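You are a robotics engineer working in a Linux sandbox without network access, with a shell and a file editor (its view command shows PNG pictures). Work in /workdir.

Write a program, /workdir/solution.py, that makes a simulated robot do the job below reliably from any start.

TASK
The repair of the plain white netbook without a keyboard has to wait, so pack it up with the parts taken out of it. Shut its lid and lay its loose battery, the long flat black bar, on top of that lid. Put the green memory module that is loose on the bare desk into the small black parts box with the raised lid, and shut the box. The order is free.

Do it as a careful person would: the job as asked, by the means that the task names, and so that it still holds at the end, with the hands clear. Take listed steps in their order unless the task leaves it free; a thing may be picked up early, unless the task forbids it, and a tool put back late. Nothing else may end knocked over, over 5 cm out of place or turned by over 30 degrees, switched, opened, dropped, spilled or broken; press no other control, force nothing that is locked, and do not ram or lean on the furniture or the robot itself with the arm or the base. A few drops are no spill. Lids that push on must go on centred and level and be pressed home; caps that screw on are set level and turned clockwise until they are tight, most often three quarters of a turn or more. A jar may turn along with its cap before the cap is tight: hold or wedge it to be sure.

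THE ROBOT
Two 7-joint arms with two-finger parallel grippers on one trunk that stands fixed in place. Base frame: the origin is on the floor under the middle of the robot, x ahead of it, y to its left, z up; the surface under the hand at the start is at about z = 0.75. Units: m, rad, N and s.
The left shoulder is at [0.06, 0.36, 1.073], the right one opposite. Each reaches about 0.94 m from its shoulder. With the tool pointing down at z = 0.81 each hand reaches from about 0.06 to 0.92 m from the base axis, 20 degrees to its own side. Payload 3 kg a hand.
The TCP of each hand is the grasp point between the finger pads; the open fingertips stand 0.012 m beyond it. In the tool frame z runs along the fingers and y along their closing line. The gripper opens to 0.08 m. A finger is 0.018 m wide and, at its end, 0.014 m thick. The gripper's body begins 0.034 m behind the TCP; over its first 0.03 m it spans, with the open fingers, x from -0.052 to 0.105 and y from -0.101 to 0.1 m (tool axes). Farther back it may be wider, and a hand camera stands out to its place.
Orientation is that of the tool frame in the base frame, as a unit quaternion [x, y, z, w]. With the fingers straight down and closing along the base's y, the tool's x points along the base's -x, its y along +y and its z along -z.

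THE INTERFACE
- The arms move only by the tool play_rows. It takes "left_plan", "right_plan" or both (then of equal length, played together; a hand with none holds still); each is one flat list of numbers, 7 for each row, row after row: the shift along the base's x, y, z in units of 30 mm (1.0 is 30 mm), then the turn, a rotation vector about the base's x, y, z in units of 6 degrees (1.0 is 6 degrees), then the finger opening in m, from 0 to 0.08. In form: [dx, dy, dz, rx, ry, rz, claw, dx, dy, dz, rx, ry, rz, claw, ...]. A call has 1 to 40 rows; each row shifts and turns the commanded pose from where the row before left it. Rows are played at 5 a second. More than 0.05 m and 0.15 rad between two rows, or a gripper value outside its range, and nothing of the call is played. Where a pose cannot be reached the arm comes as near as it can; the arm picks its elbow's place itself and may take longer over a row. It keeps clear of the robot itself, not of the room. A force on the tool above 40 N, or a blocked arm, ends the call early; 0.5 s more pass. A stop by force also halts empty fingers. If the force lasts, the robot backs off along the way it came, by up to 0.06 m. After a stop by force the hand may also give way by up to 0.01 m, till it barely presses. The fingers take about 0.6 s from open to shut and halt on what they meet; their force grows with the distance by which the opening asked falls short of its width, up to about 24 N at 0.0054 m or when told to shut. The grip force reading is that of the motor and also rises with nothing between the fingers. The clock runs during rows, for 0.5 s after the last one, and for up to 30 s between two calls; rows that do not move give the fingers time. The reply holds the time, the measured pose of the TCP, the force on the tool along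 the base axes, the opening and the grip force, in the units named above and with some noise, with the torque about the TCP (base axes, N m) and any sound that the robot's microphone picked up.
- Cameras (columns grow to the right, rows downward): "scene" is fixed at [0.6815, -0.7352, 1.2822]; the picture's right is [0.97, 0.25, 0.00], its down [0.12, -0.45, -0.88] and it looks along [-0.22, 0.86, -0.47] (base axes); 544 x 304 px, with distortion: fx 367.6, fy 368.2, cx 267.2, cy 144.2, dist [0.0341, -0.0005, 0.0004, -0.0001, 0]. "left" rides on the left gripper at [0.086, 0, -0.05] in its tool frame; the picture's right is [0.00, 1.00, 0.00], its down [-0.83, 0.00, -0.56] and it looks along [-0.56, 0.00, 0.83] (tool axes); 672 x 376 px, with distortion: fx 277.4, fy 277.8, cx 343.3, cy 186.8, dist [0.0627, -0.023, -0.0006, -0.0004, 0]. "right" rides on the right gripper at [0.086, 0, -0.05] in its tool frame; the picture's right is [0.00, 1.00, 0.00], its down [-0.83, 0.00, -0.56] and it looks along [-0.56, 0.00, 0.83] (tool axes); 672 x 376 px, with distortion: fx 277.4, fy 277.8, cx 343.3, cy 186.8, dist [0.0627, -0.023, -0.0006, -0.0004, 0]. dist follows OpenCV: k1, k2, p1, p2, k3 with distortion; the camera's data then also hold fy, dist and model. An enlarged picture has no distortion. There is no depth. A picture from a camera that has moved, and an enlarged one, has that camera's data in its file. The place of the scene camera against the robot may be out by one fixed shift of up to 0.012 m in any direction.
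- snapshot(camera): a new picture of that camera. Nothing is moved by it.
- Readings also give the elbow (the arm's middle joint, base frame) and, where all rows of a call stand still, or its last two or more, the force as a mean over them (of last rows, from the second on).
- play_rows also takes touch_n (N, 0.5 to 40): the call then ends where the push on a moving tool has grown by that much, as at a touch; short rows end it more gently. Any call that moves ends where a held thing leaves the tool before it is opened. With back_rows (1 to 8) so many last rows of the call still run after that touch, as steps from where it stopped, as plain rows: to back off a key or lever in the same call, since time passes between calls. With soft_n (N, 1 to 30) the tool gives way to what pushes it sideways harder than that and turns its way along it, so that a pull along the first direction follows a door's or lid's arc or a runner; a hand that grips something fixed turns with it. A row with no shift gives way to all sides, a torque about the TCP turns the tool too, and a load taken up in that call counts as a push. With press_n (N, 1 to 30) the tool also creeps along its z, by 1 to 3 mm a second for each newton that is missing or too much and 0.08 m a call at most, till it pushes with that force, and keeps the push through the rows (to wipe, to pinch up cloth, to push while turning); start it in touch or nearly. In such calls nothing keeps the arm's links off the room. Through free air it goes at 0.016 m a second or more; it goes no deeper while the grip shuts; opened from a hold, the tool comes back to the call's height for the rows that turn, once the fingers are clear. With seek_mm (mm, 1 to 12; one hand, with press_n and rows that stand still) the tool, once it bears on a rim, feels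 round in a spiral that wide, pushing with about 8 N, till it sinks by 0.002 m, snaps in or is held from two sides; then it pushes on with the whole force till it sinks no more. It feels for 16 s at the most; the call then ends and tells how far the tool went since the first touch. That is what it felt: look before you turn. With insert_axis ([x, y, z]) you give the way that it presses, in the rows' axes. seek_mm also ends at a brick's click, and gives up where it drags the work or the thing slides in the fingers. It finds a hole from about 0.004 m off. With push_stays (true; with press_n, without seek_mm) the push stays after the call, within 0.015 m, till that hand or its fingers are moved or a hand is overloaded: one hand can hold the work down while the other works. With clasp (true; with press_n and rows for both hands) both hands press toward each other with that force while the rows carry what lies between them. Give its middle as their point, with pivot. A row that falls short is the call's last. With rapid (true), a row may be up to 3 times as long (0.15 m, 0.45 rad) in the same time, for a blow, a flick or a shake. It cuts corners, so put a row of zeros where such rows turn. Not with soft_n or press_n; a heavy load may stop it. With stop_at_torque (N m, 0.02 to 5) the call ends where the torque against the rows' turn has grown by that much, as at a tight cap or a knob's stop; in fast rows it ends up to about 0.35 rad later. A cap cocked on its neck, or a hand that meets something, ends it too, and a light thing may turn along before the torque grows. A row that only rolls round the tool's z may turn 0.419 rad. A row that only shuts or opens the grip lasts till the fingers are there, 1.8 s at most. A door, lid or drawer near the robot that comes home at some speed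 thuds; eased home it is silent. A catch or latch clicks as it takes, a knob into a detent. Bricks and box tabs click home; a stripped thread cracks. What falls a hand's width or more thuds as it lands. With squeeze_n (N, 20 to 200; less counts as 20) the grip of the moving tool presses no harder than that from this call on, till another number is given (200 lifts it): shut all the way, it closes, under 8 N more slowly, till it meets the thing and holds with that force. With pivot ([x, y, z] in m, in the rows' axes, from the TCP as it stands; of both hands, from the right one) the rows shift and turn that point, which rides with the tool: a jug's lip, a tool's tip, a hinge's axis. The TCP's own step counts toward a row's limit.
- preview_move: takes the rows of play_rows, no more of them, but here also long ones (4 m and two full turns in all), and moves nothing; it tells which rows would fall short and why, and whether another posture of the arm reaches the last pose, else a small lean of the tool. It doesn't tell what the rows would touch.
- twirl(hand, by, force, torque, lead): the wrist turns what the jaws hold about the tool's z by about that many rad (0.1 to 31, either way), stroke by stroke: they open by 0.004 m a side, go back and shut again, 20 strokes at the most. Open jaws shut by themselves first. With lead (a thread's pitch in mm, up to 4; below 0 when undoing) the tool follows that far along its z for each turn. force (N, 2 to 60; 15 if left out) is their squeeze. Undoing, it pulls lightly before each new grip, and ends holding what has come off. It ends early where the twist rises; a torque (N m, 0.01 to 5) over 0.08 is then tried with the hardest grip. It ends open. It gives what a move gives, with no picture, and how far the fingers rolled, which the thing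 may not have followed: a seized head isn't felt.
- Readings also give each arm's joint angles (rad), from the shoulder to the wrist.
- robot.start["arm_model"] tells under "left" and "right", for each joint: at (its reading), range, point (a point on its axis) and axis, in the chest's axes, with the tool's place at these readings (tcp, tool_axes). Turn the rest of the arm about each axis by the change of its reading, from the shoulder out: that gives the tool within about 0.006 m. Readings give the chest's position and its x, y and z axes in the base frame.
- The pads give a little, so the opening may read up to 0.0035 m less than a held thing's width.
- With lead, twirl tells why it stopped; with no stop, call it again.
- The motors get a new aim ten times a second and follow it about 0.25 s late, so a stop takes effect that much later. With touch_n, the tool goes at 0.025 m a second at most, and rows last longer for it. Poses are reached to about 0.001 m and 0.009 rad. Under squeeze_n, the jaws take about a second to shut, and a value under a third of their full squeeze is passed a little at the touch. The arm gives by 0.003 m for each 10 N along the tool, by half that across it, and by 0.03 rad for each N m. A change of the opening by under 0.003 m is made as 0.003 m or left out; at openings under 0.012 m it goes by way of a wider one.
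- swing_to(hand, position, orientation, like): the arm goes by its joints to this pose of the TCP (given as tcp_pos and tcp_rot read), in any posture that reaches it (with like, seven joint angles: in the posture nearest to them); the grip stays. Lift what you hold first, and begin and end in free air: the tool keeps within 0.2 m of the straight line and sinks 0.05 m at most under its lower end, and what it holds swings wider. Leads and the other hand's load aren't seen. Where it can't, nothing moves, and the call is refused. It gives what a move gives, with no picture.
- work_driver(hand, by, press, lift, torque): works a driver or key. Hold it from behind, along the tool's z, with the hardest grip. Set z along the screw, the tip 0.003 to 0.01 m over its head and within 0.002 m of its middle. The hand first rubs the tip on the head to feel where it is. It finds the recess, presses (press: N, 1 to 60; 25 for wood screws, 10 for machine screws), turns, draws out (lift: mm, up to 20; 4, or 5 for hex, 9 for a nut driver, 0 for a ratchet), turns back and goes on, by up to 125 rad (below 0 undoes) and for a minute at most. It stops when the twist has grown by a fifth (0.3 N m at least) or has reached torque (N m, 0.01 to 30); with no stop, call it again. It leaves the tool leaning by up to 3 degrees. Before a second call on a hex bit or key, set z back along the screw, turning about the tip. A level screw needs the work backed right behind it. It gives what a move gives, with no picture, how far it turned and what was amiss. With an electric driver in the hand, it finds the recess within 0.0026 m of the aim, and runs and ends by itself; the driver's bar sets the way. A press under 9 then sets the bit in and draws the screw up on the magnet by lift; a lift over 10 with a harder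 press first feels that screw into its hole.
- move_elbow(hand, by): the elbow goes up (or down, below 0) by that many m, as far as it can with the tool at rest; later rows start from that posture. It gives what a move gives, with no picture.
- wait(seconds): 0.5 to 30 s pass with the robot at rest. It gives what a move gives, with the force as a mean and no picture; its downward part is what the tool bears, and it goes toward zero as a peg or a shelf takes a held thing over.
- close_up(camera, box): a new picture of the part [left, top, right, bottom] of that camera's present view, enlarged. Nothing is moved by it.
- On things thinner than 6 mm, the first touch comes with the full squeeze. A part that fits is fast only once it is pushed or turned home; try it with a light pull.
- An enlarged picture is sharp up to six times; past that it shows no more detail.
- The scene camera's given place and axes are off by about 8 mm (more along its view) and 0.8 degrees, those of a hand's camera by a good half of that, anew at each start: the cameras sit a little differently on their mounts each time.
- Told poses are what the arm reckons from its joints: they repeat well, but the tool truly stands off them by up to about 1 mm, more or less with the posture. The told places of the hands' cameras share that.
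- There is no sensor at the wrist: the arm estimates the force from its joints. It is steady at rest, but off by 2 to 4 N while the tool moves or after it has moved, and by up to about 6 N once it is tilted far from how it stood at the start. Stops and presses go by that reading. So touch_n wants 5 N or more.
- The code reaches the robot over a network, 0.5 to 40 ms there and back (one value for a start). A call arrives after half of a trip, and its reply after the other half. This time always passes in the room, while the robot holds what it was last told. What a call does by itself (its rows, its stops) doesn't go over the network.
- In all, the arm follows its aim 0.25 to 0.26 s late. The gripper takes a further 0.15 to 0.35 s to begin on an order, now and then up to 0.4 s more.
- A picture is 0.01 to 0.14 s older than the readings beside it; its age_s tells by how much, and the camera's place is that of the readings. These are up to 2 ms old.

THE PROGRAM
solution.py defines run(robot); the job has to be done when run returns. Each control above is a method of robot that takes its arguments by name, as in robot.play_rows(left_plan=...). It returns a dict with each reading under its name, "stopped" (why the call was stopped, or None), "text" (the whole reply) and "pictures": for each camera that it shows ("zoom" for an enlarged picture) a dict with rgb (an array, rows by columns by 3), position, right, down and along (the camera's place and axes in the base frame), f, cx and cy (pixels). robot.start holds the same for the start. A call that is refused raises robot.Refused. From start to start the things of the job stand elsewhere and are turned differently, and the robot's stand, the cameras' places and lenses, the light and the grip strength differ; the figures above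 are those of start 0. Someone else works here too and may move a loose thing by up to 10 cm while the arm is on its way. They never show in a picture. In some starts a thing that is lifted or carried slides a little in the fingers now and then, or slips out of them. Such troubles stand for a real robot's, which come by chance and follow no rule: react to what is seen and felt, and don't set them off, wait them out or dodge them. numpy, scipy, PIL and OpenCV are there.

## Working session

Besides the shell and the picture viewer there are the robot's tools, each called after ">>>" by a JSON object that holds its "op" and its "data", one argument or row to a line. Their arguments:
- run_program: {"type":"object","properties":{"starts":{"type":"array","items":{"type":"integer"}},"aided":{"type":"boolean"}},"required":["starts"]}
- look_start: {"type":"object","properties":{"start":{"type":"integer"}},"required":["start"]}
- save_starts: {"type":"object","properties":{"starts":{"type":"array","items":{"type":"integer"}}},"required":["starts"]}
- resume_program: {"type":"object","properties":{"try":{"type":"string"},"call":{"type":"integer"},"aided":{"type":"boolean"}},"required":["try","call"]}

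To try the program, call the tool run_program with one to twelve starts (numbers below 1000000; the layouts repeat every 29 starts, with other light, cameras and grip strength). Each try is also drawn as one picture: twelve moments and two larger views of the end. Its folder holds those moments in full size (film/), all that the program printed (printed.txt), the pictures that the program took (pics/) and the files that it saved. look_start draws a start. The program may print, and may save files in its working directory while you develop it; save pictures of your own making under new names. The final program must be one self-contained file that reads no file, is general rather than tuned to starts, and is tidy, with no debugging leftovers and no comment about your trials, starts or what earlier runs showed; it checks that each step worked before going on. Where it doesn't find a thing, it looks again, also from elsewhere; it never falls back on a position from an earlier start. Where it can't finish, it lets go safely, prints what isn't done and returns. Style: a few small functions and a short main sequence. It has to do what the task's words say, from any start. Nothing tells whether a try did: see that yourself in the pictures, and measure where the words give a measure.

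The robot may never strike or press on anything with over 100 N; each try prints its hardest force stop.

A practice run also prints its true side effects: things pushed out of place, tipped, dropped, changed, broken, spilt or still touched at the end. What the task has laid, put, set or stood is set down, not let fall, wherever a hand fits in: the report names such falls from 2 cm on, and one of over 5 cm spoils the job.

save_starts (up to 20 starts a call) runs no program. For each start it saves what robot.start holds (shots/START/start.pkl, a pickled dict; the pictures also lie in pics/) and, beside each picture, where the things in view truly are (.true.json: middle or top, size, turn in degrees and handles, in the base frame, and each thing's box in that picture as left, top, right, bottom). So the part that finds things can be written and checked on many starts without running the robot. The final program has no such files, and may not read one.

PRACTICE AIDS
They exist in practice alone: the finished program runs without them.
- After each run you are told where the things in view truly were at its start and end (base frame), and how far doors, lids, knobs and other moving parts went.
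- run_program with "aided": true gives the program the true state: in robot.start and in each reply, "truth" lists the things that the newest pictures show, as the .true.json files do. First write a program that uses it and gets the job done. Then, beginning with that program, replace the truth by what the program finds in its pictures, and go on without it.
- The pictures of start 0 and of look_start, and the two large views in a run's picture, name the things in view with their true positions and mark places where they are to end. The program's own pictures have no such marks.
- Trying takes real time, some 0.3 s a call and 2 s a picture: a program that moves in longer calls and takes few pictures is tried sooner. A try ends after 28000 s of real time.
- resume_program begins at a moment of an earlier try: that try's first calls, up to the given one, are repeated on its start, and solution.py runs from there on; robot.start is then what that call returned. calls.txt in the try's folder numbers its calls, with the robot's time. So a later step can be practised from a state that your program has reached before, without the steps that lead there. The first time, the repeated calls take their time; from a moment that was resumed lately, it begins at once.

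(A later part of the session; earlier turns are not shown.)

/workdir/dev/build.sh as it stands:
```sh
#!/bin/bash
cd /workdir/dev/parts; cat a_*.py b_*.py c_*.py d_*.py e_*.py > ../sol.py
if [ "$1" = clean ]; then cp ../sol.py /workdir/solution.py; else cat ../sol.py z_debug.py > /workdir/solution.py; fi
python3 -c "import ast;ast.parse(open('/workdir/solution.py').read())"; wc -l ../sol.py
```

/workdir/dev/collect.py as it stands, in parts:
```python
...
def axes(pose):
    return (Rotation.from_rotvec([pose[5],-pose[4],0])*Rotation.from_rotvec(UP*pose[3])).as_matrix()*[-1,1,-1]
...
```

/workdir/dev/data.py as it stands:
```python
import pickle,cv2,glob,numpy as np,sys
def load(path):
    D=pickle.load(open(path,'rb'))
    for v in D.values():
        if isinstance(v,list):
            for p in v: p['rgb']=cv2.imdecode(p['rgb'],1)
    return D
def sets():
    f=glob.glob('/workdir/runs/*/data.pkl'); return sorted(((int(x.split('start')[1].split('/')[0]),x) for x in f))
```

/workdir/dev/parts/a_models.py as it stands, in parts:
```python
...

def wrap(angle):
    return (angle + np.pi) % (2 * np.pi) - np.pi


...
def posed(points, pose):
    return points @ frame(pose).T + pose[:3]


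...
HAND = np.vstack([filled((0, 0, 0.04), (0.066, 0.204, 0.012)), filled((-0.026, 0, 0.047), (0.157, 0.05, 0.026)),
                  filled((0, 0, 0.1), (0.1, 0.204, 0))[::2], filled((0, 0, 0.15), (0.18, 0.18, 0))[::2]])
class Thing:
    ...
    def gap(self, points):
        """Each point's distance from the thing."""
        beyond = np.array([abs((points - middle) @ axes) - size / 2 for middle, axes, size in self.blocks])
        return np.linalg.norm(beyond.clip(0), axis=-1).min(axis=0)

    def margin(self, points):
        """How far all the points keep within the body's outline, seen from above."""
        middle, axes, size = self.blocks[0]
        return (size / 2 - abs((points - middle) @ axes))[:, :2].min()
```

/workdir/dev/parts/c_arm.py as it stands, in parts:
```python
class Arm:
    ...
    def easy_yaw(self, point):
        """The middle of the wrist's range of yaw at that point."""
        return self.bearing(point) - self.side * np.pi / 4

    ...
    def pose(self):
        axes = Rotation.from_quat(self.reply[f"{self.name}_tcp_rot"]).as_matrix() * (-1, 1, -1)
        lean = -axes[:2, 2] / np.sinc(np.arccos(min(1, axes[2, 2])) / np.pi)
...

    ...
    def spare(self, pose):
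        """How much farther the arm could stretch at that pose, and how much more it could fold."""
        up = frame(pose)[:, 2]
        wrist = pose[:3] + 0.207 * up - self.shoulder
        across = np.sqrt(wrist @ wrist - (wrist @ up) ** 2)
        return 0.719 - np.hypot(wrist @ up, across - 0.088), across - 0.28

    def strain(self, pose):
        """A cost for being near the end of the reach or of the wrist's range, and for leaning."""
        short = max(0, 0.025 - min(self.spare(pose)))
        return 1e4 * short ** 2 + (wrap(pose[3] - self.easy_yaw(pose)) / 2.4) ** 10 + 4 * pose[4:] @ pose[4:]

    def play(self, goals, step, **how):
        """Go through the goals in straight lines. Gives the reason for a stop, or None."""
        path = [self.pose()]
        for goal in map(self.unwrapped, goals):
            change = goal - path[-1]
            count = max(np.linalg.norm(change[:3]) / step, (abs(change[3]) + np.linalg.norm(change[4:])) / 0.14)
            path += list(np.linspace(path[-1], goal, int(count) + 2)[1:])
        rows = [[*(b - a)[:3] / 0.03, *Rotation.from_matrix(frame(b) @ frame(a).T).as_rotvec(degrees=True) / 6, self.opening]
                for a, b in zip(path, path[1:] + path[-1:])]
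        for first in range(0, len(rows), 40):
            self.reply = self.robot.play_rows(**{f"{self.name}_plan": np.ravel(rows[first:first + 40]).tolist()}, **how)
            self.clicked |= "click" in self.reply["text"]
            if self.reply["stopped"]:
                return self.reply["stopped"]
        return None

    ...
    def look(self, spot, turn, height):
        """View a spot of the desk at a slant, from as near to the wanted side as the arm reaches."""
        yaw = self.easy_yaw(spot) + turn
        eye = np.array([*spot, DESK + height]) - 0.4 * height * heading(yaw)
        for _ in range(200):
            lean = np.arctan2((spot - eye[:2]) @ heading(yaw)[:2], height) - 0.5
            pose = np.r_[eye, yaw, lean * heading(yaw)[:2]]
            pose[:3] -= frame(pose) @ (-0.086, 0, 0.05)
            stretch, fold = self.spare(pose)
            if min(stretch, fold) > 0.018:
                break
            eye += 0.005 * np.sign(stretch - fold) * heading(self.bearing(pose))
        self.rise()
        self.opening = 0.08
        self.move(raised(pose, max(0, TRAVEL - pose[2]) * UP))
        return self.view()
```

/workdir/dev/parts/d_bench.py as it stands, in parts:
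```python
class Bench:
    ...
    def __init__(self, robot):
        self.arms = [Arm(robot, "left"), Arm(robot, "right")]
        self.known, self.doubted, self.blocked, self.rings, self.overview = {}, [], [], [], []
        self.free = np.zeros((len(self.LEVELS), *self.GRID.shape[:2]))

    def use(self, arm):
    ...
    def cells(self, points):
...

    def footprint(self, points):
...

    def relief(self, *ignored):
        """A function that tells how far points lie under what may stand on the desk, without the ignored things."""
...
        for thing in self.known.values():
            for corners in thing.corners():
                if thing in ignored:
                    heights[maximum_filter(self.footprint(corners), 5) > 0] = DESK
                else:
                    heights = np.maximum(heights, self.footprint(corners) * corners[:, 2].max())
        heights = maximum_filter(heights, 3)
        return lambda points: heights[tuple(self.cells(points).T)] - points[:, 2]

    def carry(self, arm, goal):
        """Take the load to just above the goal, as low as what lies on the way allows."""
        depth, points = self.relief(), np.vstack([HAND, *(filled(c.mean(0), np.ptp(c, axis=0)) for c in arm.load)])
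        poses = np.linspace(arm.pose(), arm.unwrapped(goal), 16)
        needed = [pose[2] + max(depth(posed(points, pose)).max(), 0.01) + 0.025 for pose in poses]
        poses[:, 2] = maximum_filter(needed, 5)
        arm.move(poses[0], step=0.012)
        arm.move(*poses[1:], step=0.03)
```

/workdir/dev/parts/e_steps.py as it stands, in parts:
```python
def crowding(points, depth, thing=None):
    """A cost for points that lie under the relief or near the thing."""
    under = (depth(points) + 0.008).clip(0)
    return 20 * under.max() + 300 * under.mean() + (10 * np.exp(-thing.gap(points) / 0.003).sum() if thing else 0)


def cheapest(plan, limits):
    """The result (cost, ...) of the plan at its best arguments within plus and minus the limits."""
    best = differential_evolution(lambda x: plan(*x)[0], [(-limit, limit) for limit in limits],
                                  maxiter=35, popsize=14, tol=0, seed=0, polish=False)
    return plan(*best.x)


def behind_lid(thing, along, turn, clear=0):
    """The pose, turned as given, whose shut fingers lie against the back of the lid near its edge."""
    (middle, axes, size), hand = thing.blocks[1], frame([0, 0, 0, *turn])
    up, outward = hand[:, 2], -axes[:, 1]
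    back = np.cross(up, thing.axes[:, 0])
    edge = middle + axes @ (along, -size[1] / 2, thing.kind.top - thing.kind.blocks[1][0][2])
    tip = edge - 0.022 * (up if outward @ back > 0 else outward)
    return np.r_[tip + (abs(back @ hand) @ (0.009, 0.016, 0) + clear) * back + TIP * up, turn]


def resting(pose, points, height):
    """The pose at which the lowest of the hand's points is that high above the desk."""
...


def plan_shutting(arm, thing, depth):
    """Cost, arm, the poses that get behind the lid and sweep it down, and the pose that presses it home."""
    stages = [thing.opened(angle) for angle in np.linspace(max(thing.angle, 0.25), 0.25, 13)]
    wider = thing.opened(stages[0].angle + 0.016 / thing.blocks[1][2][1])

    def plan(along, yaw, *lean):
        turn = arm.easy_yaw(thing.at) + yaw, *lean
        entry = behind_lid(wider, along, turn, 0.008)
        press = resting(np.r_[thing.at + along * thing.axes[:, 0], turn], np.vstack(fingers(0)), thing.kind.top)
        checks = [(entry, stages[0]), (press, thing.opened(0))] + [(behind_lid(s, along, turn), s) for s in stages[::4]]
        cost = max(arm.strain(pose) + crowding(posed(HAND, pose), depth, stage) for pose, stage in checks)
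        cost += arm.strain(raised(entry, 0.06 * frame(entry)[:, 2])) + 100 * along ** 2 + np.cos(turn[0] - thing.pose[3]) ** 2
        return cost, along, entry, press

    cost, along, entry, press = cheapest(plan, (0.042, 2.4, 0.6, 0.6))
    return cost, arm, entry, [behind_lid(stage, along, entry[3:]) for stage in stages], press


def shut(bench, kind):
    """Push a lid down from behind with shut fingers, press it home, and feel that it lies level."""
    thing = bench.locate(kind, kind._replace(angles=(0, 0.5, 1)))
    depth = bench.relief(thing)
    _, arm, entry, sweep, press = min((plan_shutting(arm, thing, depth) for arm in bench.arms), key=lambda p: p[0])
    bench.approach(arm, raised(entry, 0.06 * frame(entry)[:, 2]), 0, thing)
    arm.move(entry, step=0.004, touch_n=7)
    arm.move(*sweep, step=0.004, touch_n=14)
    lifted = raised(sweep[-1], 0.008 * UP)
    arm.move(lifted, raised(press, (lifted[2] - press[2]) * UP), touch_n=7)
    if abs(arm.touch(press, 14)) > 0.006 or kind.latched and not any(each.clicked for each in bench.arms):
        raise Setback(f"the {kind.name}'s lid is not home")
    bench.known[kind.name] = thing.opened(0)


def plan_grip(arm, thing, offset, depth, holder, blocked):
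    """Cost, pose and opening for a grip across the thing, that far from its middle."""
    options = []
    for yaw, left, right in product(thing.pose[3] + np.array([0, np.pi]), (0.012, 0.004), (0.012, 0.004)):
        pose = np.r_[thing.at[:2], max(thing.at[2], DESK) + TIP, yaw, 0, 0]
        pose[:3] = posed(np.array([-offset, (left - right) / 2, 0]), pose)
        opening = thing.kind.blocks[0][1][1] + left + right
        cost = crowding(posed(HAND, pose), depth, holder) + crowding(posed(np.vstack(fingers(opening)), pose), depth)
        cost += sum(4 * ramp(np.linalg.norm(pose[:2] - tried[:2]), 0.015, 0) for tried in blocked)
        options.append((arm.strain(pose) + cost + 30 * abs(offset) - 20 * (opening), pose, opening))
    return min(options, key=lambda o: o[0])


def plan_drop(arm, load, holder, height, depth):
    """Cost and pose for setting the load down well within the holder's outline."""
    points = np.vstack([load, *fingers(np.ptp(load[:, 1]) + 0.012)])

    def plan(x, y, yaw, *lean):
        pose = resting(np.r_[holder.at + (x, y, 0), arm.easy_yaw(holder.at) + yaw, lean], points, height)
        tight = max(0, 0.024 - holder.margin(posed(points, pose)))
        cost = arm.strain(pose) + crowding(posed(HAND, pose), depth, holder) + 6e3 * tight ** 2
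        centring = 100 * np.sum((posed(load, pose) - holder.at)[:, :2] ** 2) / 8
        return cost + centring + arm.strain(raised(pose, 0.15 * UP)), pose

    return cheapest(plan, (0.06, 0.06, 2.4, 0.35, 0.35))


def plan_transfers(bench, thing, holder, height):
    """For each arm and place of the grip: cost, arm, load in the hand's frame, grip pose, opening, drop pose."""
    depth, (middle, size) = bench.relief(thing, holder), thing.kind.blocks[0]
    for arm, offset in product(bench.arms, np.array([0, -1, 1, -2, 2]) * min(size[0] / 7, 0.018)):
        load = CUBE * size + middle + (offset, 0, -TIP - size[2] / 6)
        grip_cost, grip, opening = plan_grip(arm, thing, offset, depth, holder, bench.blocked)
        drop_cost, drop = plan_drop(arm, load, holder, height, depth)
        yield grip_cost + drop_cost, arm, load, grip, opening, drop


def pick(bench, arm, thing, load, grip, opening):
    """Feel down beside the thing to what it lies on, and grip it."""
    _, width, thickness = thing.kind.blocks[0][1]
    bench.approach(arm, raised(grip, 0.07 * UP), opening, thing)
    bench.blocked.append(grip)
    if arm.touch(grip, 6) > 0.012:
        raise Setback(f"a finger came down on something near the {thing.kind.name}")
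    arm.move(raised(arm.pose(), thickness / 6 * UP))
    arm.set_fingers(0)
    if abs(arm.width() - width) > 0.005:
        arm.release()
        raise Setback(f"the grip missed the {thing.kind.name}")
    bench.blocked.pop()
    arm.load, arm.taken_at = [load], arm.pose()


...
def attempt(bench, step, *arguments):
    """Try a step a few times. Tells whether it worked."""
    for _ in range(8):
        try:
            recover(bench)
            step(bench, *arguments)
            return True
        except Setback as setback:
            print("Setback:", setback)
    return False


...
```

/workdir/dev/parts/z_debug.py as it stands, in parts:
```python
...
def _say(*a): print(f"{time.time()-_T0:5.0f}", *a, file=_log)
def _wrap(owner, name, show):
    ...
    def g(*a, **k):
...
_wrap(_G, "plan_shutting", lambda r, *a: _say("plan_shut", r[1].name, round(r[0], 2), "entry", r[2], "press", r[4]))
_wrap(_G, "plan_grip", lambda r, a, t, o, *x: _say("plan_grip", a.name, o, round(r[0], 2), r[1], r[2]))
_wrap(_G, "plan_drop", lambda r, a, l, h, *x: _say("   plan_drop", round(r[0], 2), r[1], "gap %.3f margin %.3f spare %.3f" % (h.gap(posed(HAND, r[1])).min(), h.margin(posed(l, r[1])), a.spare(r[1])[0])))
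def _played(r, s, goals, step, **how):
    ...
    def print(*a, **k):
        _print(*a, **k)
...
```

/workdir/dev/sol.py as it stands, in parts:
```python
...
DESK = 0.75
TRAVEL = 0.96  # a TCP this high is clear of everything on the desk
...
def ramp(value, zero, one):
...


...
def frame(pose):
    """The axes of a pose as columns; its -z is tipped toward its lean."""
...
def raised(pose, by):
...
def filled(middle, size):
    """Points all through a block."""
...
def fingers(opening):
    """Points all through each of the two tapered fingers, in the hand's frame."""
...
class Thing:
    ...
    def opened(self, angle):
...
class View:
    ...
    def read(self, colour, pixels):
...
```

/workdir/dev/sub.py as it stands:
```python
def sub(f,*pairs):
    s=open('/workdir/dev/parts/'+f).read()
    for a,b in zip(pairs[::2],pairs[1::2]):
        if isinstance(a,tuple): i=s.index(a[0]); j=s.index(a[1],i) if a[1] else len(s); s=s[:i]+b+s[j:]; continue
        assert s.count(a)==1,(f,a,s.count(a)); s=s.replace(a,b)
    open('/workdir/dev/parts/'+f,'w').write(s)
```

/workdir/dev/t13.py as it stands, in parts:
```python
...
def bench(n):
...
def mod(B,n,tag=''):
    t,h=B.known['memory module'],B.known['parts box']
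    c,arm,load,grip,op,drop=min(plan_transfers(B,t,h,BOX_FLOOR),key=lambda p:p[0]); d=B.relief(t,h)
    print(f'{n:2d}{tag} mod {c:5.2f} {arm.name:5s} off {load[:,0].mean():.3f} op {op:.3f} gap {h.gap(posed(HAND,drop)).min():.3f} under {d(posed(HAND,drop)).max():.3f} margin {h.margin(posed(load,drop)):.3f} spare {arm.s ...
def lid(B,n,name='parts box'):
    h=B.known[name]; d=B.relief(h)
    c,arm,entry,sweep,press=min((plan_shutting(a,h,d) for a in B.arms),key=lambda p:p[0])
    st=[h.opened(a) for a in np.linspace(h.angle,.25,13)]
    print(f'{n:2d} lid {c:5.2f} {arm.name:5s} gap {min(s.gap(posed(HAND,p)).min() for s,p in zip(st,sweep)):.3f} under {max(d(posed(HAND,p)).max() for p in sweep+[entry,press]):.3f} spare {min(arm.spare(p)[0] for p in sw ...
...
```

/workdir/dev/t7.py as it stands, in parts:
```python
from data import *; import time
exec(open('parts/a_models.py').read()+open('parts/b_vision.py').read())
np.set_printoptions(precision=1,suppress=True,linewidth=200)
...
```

```bash
cd /workdir/dev; ./build.sh; cat $(ls -d ../runs/*_start0 | tail -1)/probe.txt | sed 's/  */ /g; s/None None None/-/'
```

```text
650 ../sol.py
left 0 -2.8 0.012 - err [ 0.675 -1.574 -0.6 2.783 3.604 2.648] F [1.3, 1.1, -1.4] q [ 0.613 0.873 -0.539 -3.405] 6.4
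left 0 -2.8 0.007 - err [-0.199 -0.151 -0.4 2.783 -4.472 0.044] F [1.0, -0.2, -0.7] q [ 0.602 0.826 -0.538 -3.414] 6.4
left 0 -2.8 0.003 - err [ 0.202 -0.512 -0.8 2.783 5.384 1.736] F [0.1, 1.9, -1.8] q [ 0.59 0.716 -0.529 -3.44 ] 6.4
left 0.3 -2.8 0.012 - err [ 0.342 0.374 0.7 -0.163 6.226 0.478] F [0.6, 2.3, 0.8] q [ 0.583 0.855 -0.59 -3.393] 6.8
left 0.3 -2.8 0.007 - err [ 0.269 -0.003 -0.3 0.762 -1.971 -1.916] F [-0.6, 1.3, -1.1] q [ 0.567 0.77 -0.588 -3.409] 6.4
left 0.3 -2.8 0.003 - err [-0.23 0.036 -0.7 -0.163 -0.048 -3.071] F [1.5, 0.4, 0.7] q [ 0.565 0.71 -0.574 -3.426] 6.6
left 0.3 0 0.012 - err [-0.258 -0.326 -0.4 -2.531 -1.144 -1.651] F [1.5, 0.7, -0.9] q [ 0.278 0.867 -0.281 -0.691] 6.7
left 0.3 0 0.007 - err [-0.231 -0.403 0. -1.312 -4.786 3.81 ] F [1.3, 0.5, 0.7] q [ 0.271 0.775 -0.276 -0.702] 6.8
left 0.3 0 0.003 - err [ 0.17 -1.364 -0.3 0.302 -2.939 2.74 ] F [2.7, 1.6, -1.8] q [ 0.267 0.719 -0.272 -0.707] 6.4
left 0 2.8 0.012 - err [-0.025 0.526 -0.3 -5.722 -5.555 3.017] F [-1.1, 1.3, -1.5] q [-0.127 0.909 0.103 1.981] 6.6
left 0 2.8 0.007 - err [0.301 1.049 0.6 1.3 0. 0. ] F [1.6, 0.6, -1.9] q [-0.122 0.815 0.108 1.981] 6.8
left 0 2.8 0.003 - err [-0.198 -0.212 -0.4 1.3 -4.113 4.371] F [2.6, 0.5, 0.5] q [-0.119 0.761 0.112 1.981] 6.4
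left 0.3 2.8 0.012 - err [ 0.242 0.874 -0.5 -0.781 1.325 -0.626] F [0.2, 0.3, -0.3] q [-0.122 0.873 0.124 1.972] 6.4
left 0.3 2.8 0.007 - err [ 0.669 -0.103 -0.4 -0.781 1.325 -0.626] F [1.2, 1.1, 0.4] q [-0.12 0.792 0.124 1.974] 6.6
left 0.3 2.8 0.003 - err [-0.13 -0.664 1.2 0.604 0.267 0.9 ] F [1.9, 0.9, -0.4] q [-0.12 0.726 0.122 1.979] 6.8
right 0 -2.8 0.012 - err [ 0.543 -0.198 -0.7 -3.812 -2.755 2.899] F [0.6, 1.0, 1.4] q [-0.356 0.902 0.309 1.909] 6.4
right 0 -2.8 0.007 - err [0.231 0.17 0.2 4.67 2.888 2.768] F [0.6, 0.1, -0.6] q [-0.346 0.829 0.305 1.92 ] 6.9
right 0 -2.8 0.003 - err [ 0.442 0.124 -1.1 4.67 2.888 2.768] F [-1.6, -0.1, 0.5] q [-0.342 0.754 0.297 1.934] 6.4
right 0.3 -2.8 0.012 - err [ 0.958 -0.254 0.3 1.325 -0.04 -1.555] F [-0.9, 2.2, 1.2] q [-0.325 0.888 0.337 1.894] 6.6
right 0.3 -2.8 0.007 - err [ 0.446 -0.286 0.8 1.325 4.138 -3.091] F [-1.4, 1.4, 0.8] q [-0.321 0.775 0.323 1.913] 6.8
right 0.3 -2.8 0.003 - err [ 0.157 -0.132 -0.3 4.185 3.985 -2.686] F [1.9, 1.0, 2.1] q [-0.312 0.731 0.323 1.916] 6.6
right 0.3 0 0.012 - err [-0.042 0.546 -0.2 -7.224 0.086 0.854] F [-1.6, 3.0, 0.5] q [ 0.023 0.881 -0.021 -0.778] 6.6
right 0.3 0 0.007 - err [-0.154 0.114 -0.7 0.069 2.936 4.076] F [-0.5, 1.7, 1.6] q [ 0.026 0.782 -0.023 -0.78 ] 6.6
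right 0.3 0 0.003 - err [ 0.957 0.368 0.3 0.069 4.636 -2.038] F [-0.5, 3.0, 0.5] q [ 0.026 0.74 -0.03 -0.775] 6.6
right 0 2.8 0.012 - err [ 0.243 0.302 0.9 -0.004 0.816 -1.826] F [-0.1, 0.3, 2.5] q [ 0.424 0.88 -0.37 -3.459] 6.8
right 0 2.8 0.007 - err [-0.269 0.07 0.1 -0.004 0.388 8.936] F [0.6, 0.0, 2.6] q [ 0.419 0.822 -0.37 -3.466] 6.9
right 0 2.8 0.003 - err [-0.058 0.524 -0.2 -0.004 -5.478 -2.448] F [-0.3, -0.1, 2.0] q [ 0.414 0.75 -0.37 -3.477] 6.6
right 0.3 2.8 0.012 - err [ 0.058 -0.554 -0.3 -0.985 3.153 -4.208] F [-0.3, 0.7, 2.3] q [ 0.415 0.871 -0.417 -3.442] 6.5
right 0.3 2.8 0.007 - err [ 0.546 0.314 -0.6 -0.985 1.348 -5.015] F [-0.4, 2.7, 1.6] q [ 0.415 0.785 -0.414 -3.466] 6.6
right 0.3 2.8 0.003 - err [ 0.057 0.568 -0.2 -0.985 3.153 -4.208] F [0.7, 0.8, 0.1] q [ 0.403 0.709 -0.417 -3.466] 6.5
```

```bash
cd /workdir/dev; python3 - <<'E'
from sub import sub
sub('a_models.py','def wrap(angle):','''def barrier(clearance):
    """A cost that rises steeply over the last centimetre of clearance."""
    return 10 * np.exp(-np.clip(clearance, -0.5, 1) / 0.003)


def wrap(angle):''')
sub('c_arm.py',
 ('        short = max(0, 0.025','    def play'),'''        return barrier(min(self.spare(pose))) + (wrap(pose[3] - self.easy_yaw(pose)) / 2.7) ** 16 + 4 * pose[4:] @ pose[4:]

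''','across - 0.28','across - 0.29','> 0.018:','> 0.01:')
sub('e_steps.py','(10 * np.exp(-thing.gap(points) / 0.003).sum() if thing else 0)','(barrier(thing.gap(points)).sum() if thing else 0)',
 '(0.042, 2.4, 0.6, 0.6)','(0.042, 2.8, 0.6, 0.6)','(0.06, 0.06, 2.4, 0.35, 0.35)','(0.06, 0.06, 2.8, 0.4, 0.4)',
 ('        tight = max','        centring'),'''        cost = arm.strain(pose) + crowding(posed(HAND, pose), depth, holder) + barrier(holder.margin(posed(points, pose)) - 0.009)
''')
E
./build.sh; python3 t13.py lid > lid.txt & python3 t13.py mod > mod.txt; wait; sort -k3 -n -r mod.txt | head -16;  sort -k3 -n -r lid.txt | head -9
```

```text
653 ../sol.py
 8 mod 12.13 right off 0.019 op 0.046 gap 0.009 under -0.022 margin 0.016 spare 0.006 dyaw 1.45 0.27 lean 0.45 fall 0.013
18 mod 11.72 right off 0.010 op 0.046 gap 0.011 under -0.026 margin 0.014 spare 0.008 dyaw -2.66 0.17 lean 0.35 fall 0.013
27 mod 10.22 right off 0.010 op 0.046 gap 0.012 under -0.032 margin 0.017 spare 0.011 dyaw 2.77 0.17 lean 0.28 fall 0.009
21 mod  7.08 right off 0.000 op 0.046 gap 0.012 under -0.017 margin 0.016 spare 0.010 dyaw 0.06 0.28 lean 0.47 fall 0.017
 7 mod  6.42 left  off 0.000 op 0.046 gap 0.013 under -0.007 margin 0.017 spare 0.009 dyaw -0.21 0.16 lean 0.37 fall 0.013
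20 mod  6.33 left  off 0.000 op 0.046 gap 0.014 under 0.074 margin 0.019 spare 0.021 dyaw -0.41 0.16 lean 0.18 fall 0.006
 2 mod  6.33 right off 0.019 op 0.046 gap 0.014 under -0.045 margin 0.018 spare 0.013 dyaw 2.60 0.19 lean 0.17 fall 0.006
17 mod  6.21 left  off 0.019 op 0.046 gap 0.016 under -0.037 margin 0.018 spare 0.010 dyaw -1.77 0.21 lean 0.21 fall 0.006
 1 mod  6.04 left  off 0.010 op 0.046 gap 0.015 under -0.037 margin 0.018 spare 0.013 dyaw 2.51 0.22 lean 0.21 fall 0.008
13 mod  5.67 right off 0.019 op 0.046 gap 0.016 under -0.039 margin 0.019 spare 0.012 dyaw 1.46 0.19 lean 0.26 fall 0.009
 4 mod  5.60 right off 0.010 op 0.046 gap 0.016 under -0.036 margin 0.018 spare 0.011 dyaw 0.98 0.06 lean 0.23 fall 0.008
14 mod  5.55 right off 0.019 op 0.046 gap 0.018 under -0.047 margin 0.020 spare 0.012 dyaw 2.05 0.19 lean 0.23 fall 0.008
19 mod  5.50 right off 0.010 op 0.046 gap 0.015 under -0.029 margin 0.018 spare 0.011 dyaw 0.77 0.17 lean 0.24 fall 0.009
 9 mod  5.42 right off 0.000 op 0.046 gap 0.015 under -0.026 margin 0.019 spare 0.012 dyaw 0.12 0.28 lean 0.36 fall 0.013
26 mod  5.02 right off 0.000 op 0.046 gap 0.015 under -0.030 margin 0.019 spare 0.012 dyaw -1.79 0.15 lean 0.32 fall 0.011
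22 mod  4.79 right off 0.000 op 0.046 gap 0.016 under -0.013 margin 0.020 spare 0.012 dyaw 0.16 0.28 lean 0.28 fall 0.010
12 lid  6.49 right gap 0.019 under 0.062 spare 0.009 dyaw 0.62 rel -176 lean 0.53 along 0.042
26 lid  2.98 right gap 0.016 under 0.034 spare 0.011 dyaw 0.90 rel -118 lean 0.36 along 0.042
10 lid  2.98 right gap 0.016 under -0.013 spare 0.011 dyaw 0.94 rel -118 lean 0.35 along 0.042
 5 lid  1.91 left  gap 0.022 under 0.034 spare 0.012 dyaw -0.90 rel -51 lean 0.21 along -0.034
22 lid  1.06 left  gap 0.018 under -0.003 spare 0.011 dyaw -0.50 rel -85 lean 0.27 along -0.042
21 lid  0.81 left  gap 0.020 under -0.008 spare 0.012 dyaw 2.19 rel 74 lean 0.17 along -0.042
 9 lid  0.67 left  gap 0.022 under -0.018 spare 0.013 dyaw 2.16 rel 69 lean 0.13 along -0.042
 7 lid  0.67 right gap 0.021 under -0.012 spare 0.012 dyaw 0.40 rel -85 lean 0.20 along 0.042
 8 lid  0.62 right gap 0.021 under -0.032 spare 0.012 dyaw 1.15 rel 96 lean 0.18 along -0.042
```

```bash
cd /workdir/dev; python3 - <<'E'
from sub import sub
sub('e_steps.py',('    def plan(along, yaw, *lean):','def shut('),'''    def plan(along, yaw, *leans, every=4):
        yaw += arm.easy_yaw(thing.at)
        turns = np.linspace([yaw, *leans[:2]], [yaw, *leans[2:]], len(stages))
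        entry = behind_lid(wider, along, turns[0], 0.008)
        sweep = [behind_lid(stage, along, turn) for stage, turn in zip(stages[::every], turns[::every])]
        press = resting(np.r_[thing.at + along * thing.axes[:, 0], turns[-1]], np.vstack(fingers(0)), thing.kind.top)
        cost = max(arm.strain(pose) + crowding(posed(HAND, pose), depth, stage)
                   for pose, stage in zip([entry, *sweep, press], [stages[0], *stages[::every], thing.opened(0)]))
        cost += arm.strain(raised(entry, 0.06 * frame(entry)[:, 2])) + arm.strain(press)
        return cost + 100 * along ** 2 + np.cos(yaw - thing.pose[3]) ** 2, arm, entry, sweep, press

    return plan(*cheapest(plan, (0.042, 2.8, 0.6, 0.6, 0.4, 0.4)), every=1)


''',
 ('    """The result (cost','def behind_lid'),'''    """The arguments, within plus and minus the limits, at which the plan (cost, ...) costs least."""
    return differential_evolution(lambda x: plan(*x)[0], [(-limit, limit) for limit in limits],
                                  maxiter=60, popsize=14, tol=0, seed=0, polish=False).x


''','return cheapest(plan, (0.06, 0.06, 2.8, 0.4, 0.4))','return plan(*cheapest(plan, (0.06, 0.06, 2.8, 0.4, 0.4)))')
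E
./build.sh; python3 t13.py lid > lid.txt & python3 t13.py mod > mod.txt; wait; sort -k3 -n -r mod.txt | head -8; tail -1 mod.txt;  sort -k3 -n -r lid.txt | head -8; tail -1 lid.txt
```

```text
653 ../sol.py
 8 mod 11.99 right off 0.019 op 0.046 gap 0.009 under -0.021 margin 0.015 spare 0.006 dyaw 1.49 0.27 lean 0.46 fall 0.014
18 mod 11.69 right off 0.010 op 0.046 gap 0.011 under -0.026 margin 0.014 spare 0.007 dyaw -2.65 0.17 lean 0.35 fall 0.013
27 mod 10.16 right off 0.010 op 0.046 gap 0.012 under -0.032 margin 0.016 spare 0.010 dyaw 2.76 0.17 lean 0.28 fall 0.009
21 mod  7.07 right off 0.000 op 0.046 gap 0.012 under -0.017 margin 0.017 spare 0.009 dyaw 0.06 0.28 lean 0.47 fall 0.017
 7 mod  6.41 left  off 0.000 op 0.046 gap 0.013 under -0.007 margin 0.017 spare 0.010 dyaw -0.21 0.16 lean 0.37 fall 0.013
20 mod  6.33 left  off 0.000 op 0.046 gap 0.014 under 0.074 margin 0.019 spare 0.021 dyaw -0.40 0.16 lean 0.18 fall 0.006
 2 mod  6.31 right off 0.019 op 0.046 gap 0.014 under -0.045 margin 0.019 spare 0.013 dyaw 2.60 0.19 lean 0.16 fall 0.005
17 mod  6.21 left  off 0.019 op 0.046 gap 0.016 under -0.037 margin 0.018 spare 0.010 dyaw -1.78 0.21 lean 0.21 fall 0.006
15.117655515670776
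12 lid  6.49 right gap 0.019 under 0.044 spare 0.009 dyaw 0.63 rel -176 lean 0.53 along 0.042
26 lid  3.01 right gap 0.016 under 0.015 spare 0.011 dyaw 0.89 rel -119 lean 0.36 along 0.042
10 lid  3.00 right gap 0.016 under -0.013 spare 0.011 dyaw 0.94 rel -118 lean 0.35 along 0.042
 5 lid  1.42 left  gap 0.019 under 0.030 spare 0.012 dyaw -1.46 rel -83 lean 0.17 along -0.032
22 lid  1.03 left  gap 0.021 under -0.016 spare 0.012 dyaw -0.62 rel -92 lean 0.10 along -0.042
21 lid  0.89 left  gap 0.022 under -0.005 spare 0.018 dyaw 2.15 rel 72 lean 0.11 along -0.042
 9 lid  0.78 left  gap 0.023 under -0.016 spare 0.018 dyaw 2.11 rel 66 lean 0.08 along -0.042
 7 lid  0.63 right gap 0.023 under -0.026 spare 0.015 dyaw 0.18 rel -97 lean 0.05 along 0.042
14.008413553237915
```

```bash
cd /workdir/dev; python3 - <<'E'
from sub import sub
sub('d_bench.py',
 ('    def relief(self','    def carry'),'''    def map_heights(self, *ignored):
        """Work out how high things may stand on the desk, without the ignored ones."""
        desk = cv2.erode(self.footprint(self.GRID[minimum_filter(self.free[0], 7) > 1.5]), np.ones((3, 3)))
        heights = DESK + desk * ((self.free < 0.9) * self.LEVELS[:, None, None]).max(axis=0)
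        for thing in self.known.values():
            for corners in thing.corners():
                if thing in ignored:
                    heights[maximum_filter(self.footprint(corners), 5) > 0] = DESK
                else:
                    heights = np.maximum(heights, self.footprint(corners) * corners[:, 2].max())
        self.heights = maximum_filter(heights, 3)

    def depth(self, points):
        return self.heights[tuple(self.cells(points).T)] - points[:, 2]

    def crowding(self, points):
        under = (self.depth(points) + 0.005).clip(0)
        return 40 * under.max() + 600 * under.mean()

    def cost(self, arm, pose, thing):
        """How awkward a pose is: for the arm, among the clutter, near that thing, and near where a hand was stopped."""
        hand = posed(HAND, pose)
        apart = [np.linalg.norm([*(pose - old)[:2], 0.03 * np.sin(pose[3] - old[3])]) for old in self.blocked]
        return arm.strain(pose) + self.crowding(hand) + barrier(thing.gap(hand)).sum() + 4 * ramp(np.array(apart), 0.015, 0).sum()

''',
 ('        depth, points = self.relief()','        poses = np.linspace'),'''        self.map_heights()
        points = np.vstack([HAND, *(filled(c.mean(0), np.ptp(c, axis=0)) for c in arm.load)])
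''','max(depth(posed','max(self.depth(posed',
 '        self.free = np.zeros((len(self.LEVELS), *self.GRID.shape[:2]))\n','        self.free, self.heights = np.zeros((len(self.LEVELS), *self.GRID.shape[:2])), None\n')
sub('e_steps.py',('def crowding','def cheapest'),'','maxiter=60','maxiter=40',
 'def plan_shutting(arm, thing, depth)','def plan_shutting(bench, arm, thing)',
 ('        cost = max(arm.strain(pose) + crowding','        cost += arm.strain(raised(entry'),'''        states = [stages[0], *stages[::every], thing.opened(0)]
        cost = max(bench.cost(arm, pose, state) for pose, state in zip([entry, *sweep, press], states))
''',
 '    depth = bench.relief(thing)\n','    bench.map_heights(thing)\n','plan_shutting(arm, thing, depth) for','plan_shutting(bench, arm, thing) for',
 'def plan_grip(arm, thing, offset, depth, holder, blocked)','def plan_grip(bench, arm, thing, offset, holder)',
 ('        cost = crowding(posed(HAND, pose), depth, holder) + crowding','    return min(options'),'''        cost = bench.cost(arm, pose, holder) + bench.crowding(posed(np.vstack(fingers(opening)), pose))
        options.append((cost + 30 * abs(offset) - 40 * (left + right), pose, opening))
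''',
 'def plan_drop(arm, load, holder, height, depth)','def plan_drop(bench, arm, load, holder, height)',
 'arm.strain(pose) + crowding(posed(HAND, pose), depth, holder) + barrier(holder','bench.cost(arm, pose, holder) + barrier(holder',
 "    depth, (middle, size) = bench.relief(thing, holder), thing.kind.blocks[0]\n","    bench.map_heights(thing, holder)\n    middle, size = thing.kind.blocks[0]\n",
 'plan_grip(arm, thing, offset, depth, holder, bench.blocked)','plan_grip(bench, arm, thing, offset, holder)','plan_drop(arm, load, holder, height, depth)','plan_drop(bench, arm, load, holder, height)',
 '    bench.blocked.append(grip)\n','','    bench.blocked.pop()\n','',
 '''            print("Setback:", setback)
''','''            print("Setback:", setback)
            bench.blocked += [arm.pose() for arm in bench.arms if arm.pose()[2] < TRAVEL - 0.02]
''')
sub('z_debug.py','lambda r, a, t, o, *x: _say("plan_grip"','lambda r, b, a, t, o, *x: _say("plan_grip"','lambda r, a, l, h, *x: _say("   plan_drop"','lambda r, b, a, l, h, *x: _say("   plan_drop"')
s=open('t13.py').read()
s=s.replace("d=B.relief(t,h)","d=B.depth").replace("d=B.relief(h)","B.map_heights(h); d=B.depth").replace("plan_shutting(a,h,d)","plan_shutting(B,a,h)")
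open('t13.py','w').write(s)
E
./build.sh; python3 t13.py lid > lid.txt & python3 t13.py mod > mod.txt; wait; sort -k3 -n -r mod.txt | head -12; tail -1 mod.txt;  sort -k3 -n -r lid.txt | head -6; tail -1 lid.txt
```

```text
659 ../sol.py
 8 mod 15.64 right off 0.019 op 0.046 gap 0.008 under -0.021 margin 0.016 spare 0.006 dyaw 1.48 0.27 lean 0.46 fall 0.014
18 mod 15.26 right off 0.010 op 0.046 gap 0.011 under -0.026 margin 0.015 spare 0.007 dyaw -2.65 0.17 lean 0.35 fall 0.013
27 mod 13.75 right off 0.010 op 0.046 gap 0.012 under -0.032 margin 0.017 spare 0.010 dyaw 2.76 0.17 lean 0.27 fall 0.009
21 mod 10.58 right off 0.000 op 0.046 gap 0.012 under -0.017 margin 0.017 spare 0.009 dyaw 0.05 0.28 lean 0.47 fall 0.017
20 mod 10.40 left  off -0.019 op 0.046 gap 0.011 under -0.007 margin 0.018 spare 0.030 dyaw -0.51 0.18 lean 0.40 fall 0.014
 2 mod  9.91 right off 0.019 op 0.046 gap 0.014 under -0.046 margin 0.019 spare 0.012 dyaw 2.60 0.19 lean 0.15 fall 0.005
 7 mod  9.89 left  off 0.000 op 0.046 gap 0.013 under -0.006 margin 0.017 spare 0.010 dyaw -0.20 0.16 lean 0.38 fall 0.014
17 mod  9.78 left  off 0.019 op 0.046 gap 0.016 under -0.037 margin 0.018 spare 0.010 dyaw -1.77 0.21 lean 0.21 fall 0.006
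 1 mod  9.63 left  off 0.010 op 0.046 gap 0.015 under -0.038 margin 0.018 spare 0.013 dyaw 2.52 0.22 lean 0.21 fall 0.008
13 mod  9.26 right off 0.019 op 0.046 gap 0.016 under -0.039 margin 0.019 spare 0.012 dyaw 1.47 0.19 lean 0.26 fall 0.009
 4 mod  9.16 right off 0.010 op 0.046 gap 0.016 under -0.036 margin 0.018 spare 0.012 dyaw 0.98 0.06 lean 0.23 fall 0.008
14 mod  9.14 right off 0.019 op 0.046 gap 0.018 under -0.047 margin 0.020 spare 0.011 dyaw 2.04 0.19 lean 0.23 fall 0.008
9.314595460891724
12 lid  6.49 right gap 0.019 under 0.044 spare 0.009 dyaw 0.63 rel -176 lean 0.53 along 0.042
26 lid  3.04 right gap 0.015 under 0.039 spare 0.011 dyaw -1.41 rel 110 lean 0.35 along 0.042
10 lid  3.01 right gap 0.016 under -0.019 spare 0.010 dyaw 0.92 rel -119 lean 0.35 along 0.042
 5 lid  1.65 left  gap 0.021 under 0.004 spare 0.014 dyaw -0.95 rel -53 lean 0.17 along -0.040
22 lid  1.04 left  gap 0.021 under -0.015 spare 0.011 dyaw -0.54 rel -88 lean 0.10 along -0.042
21 lid  0.90 left  gap 0.022 under -0.006 spare 0.017 dyaw 2.15 rel 72 lean 0.10 along -0.042
9.556022644042969
```

```bash
cd /workdir/dev; cat > t14.py <<'E'
from t13 import *
B=bench(0); t,h=B.known['memory module'],B.known['parts box']; B.map_heights(t,h)
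for arm in B.arms:
    c,pose,op=plan_grip(B,arm,t,0,h); H=posed(HAND,pose); F=posed(np.vstack(fingers(op)),pose)
    print(arm.name,c,pose,op,arm.strain(pose),B.crowding(H),B.crowding(F)); print(H[B.depth(H)>0][:5],B.depth(H).max(),F[B.depth(F)>0.001][:5])
im=cv2.applyColorMap(np.uint8((B.heights-DESK)/.13*255),cv2.COLORMAP_TURBO)[::-1,::-1]
cv2.imwrite('/workdir/view/m.png',cv2.resize(im,None,fx=3,fy=3,interpolation=0))
E
python3 t14.py
```

```text
left 6.674126547455294 [ 0.344 -0.15   0.762 -1.571  0.     0.   ] 0.046 1.5325365633563547e-16 6.364126547455293 0.95
[[ 0.242 -0.117  0.796]
 [ 0.242 -0.117  0.808]
 [ 0.256 -0.117  0.796]
 [ 0.256 -0.117  0.808]
 [ 0.242 -0.13   0.796]] 0.07899999999999996 []
right 6.674126554529577 [ 0.344 -0.15   0.762  1.571  0.     0.   ] 0.046 7.0742843597875425e-09 6.364126547455292 0.95
[[ 0.269 -0.183  0.796]
 [ 0.269 -0.183  0.808]
 [ 0.256 -0.183  0.796]
 [ 0.256 -0.183  0.808]
 [ 0.242 -0.183  0.796]] 0.07899999999999996 []
```

View /workdir/view/m.png

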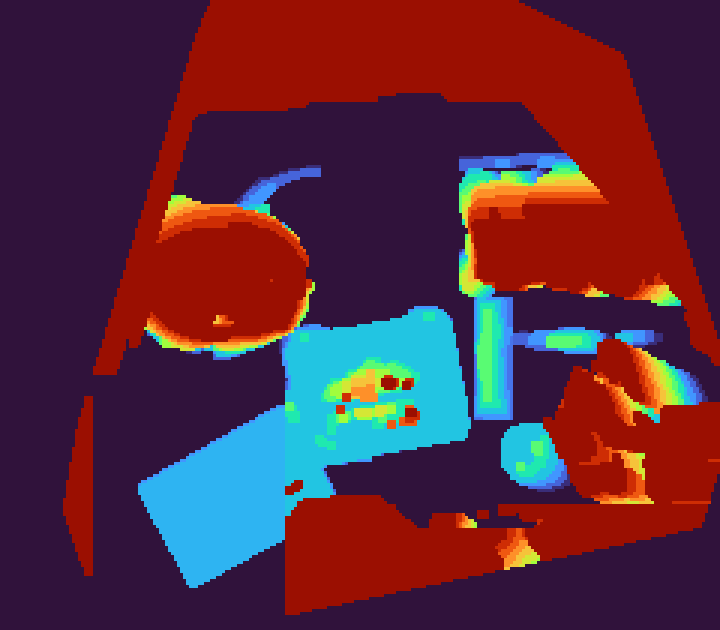

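```bash
cd /workdir/dev; cat >> parts/z_debug.py <<'E'
_MAPS = []
def _mapped(r, s, *ig):
    if ig: _MAPS.append(np.uint8((s.heights - DESK) * 1000)); pickle.dump(_MAPS, open("maps.pkl", "wb"))
_wrap(Bench, "map_heights", _mapped)
_wrap(_G, "pick", lambda r, b, a, t, l, g, o: _say("picked", a.name, "offset %.3f opening %.3f" % (l[:, 0].mean(), o)))
E
./build.sh
```

```text
659 ../sol.py
```

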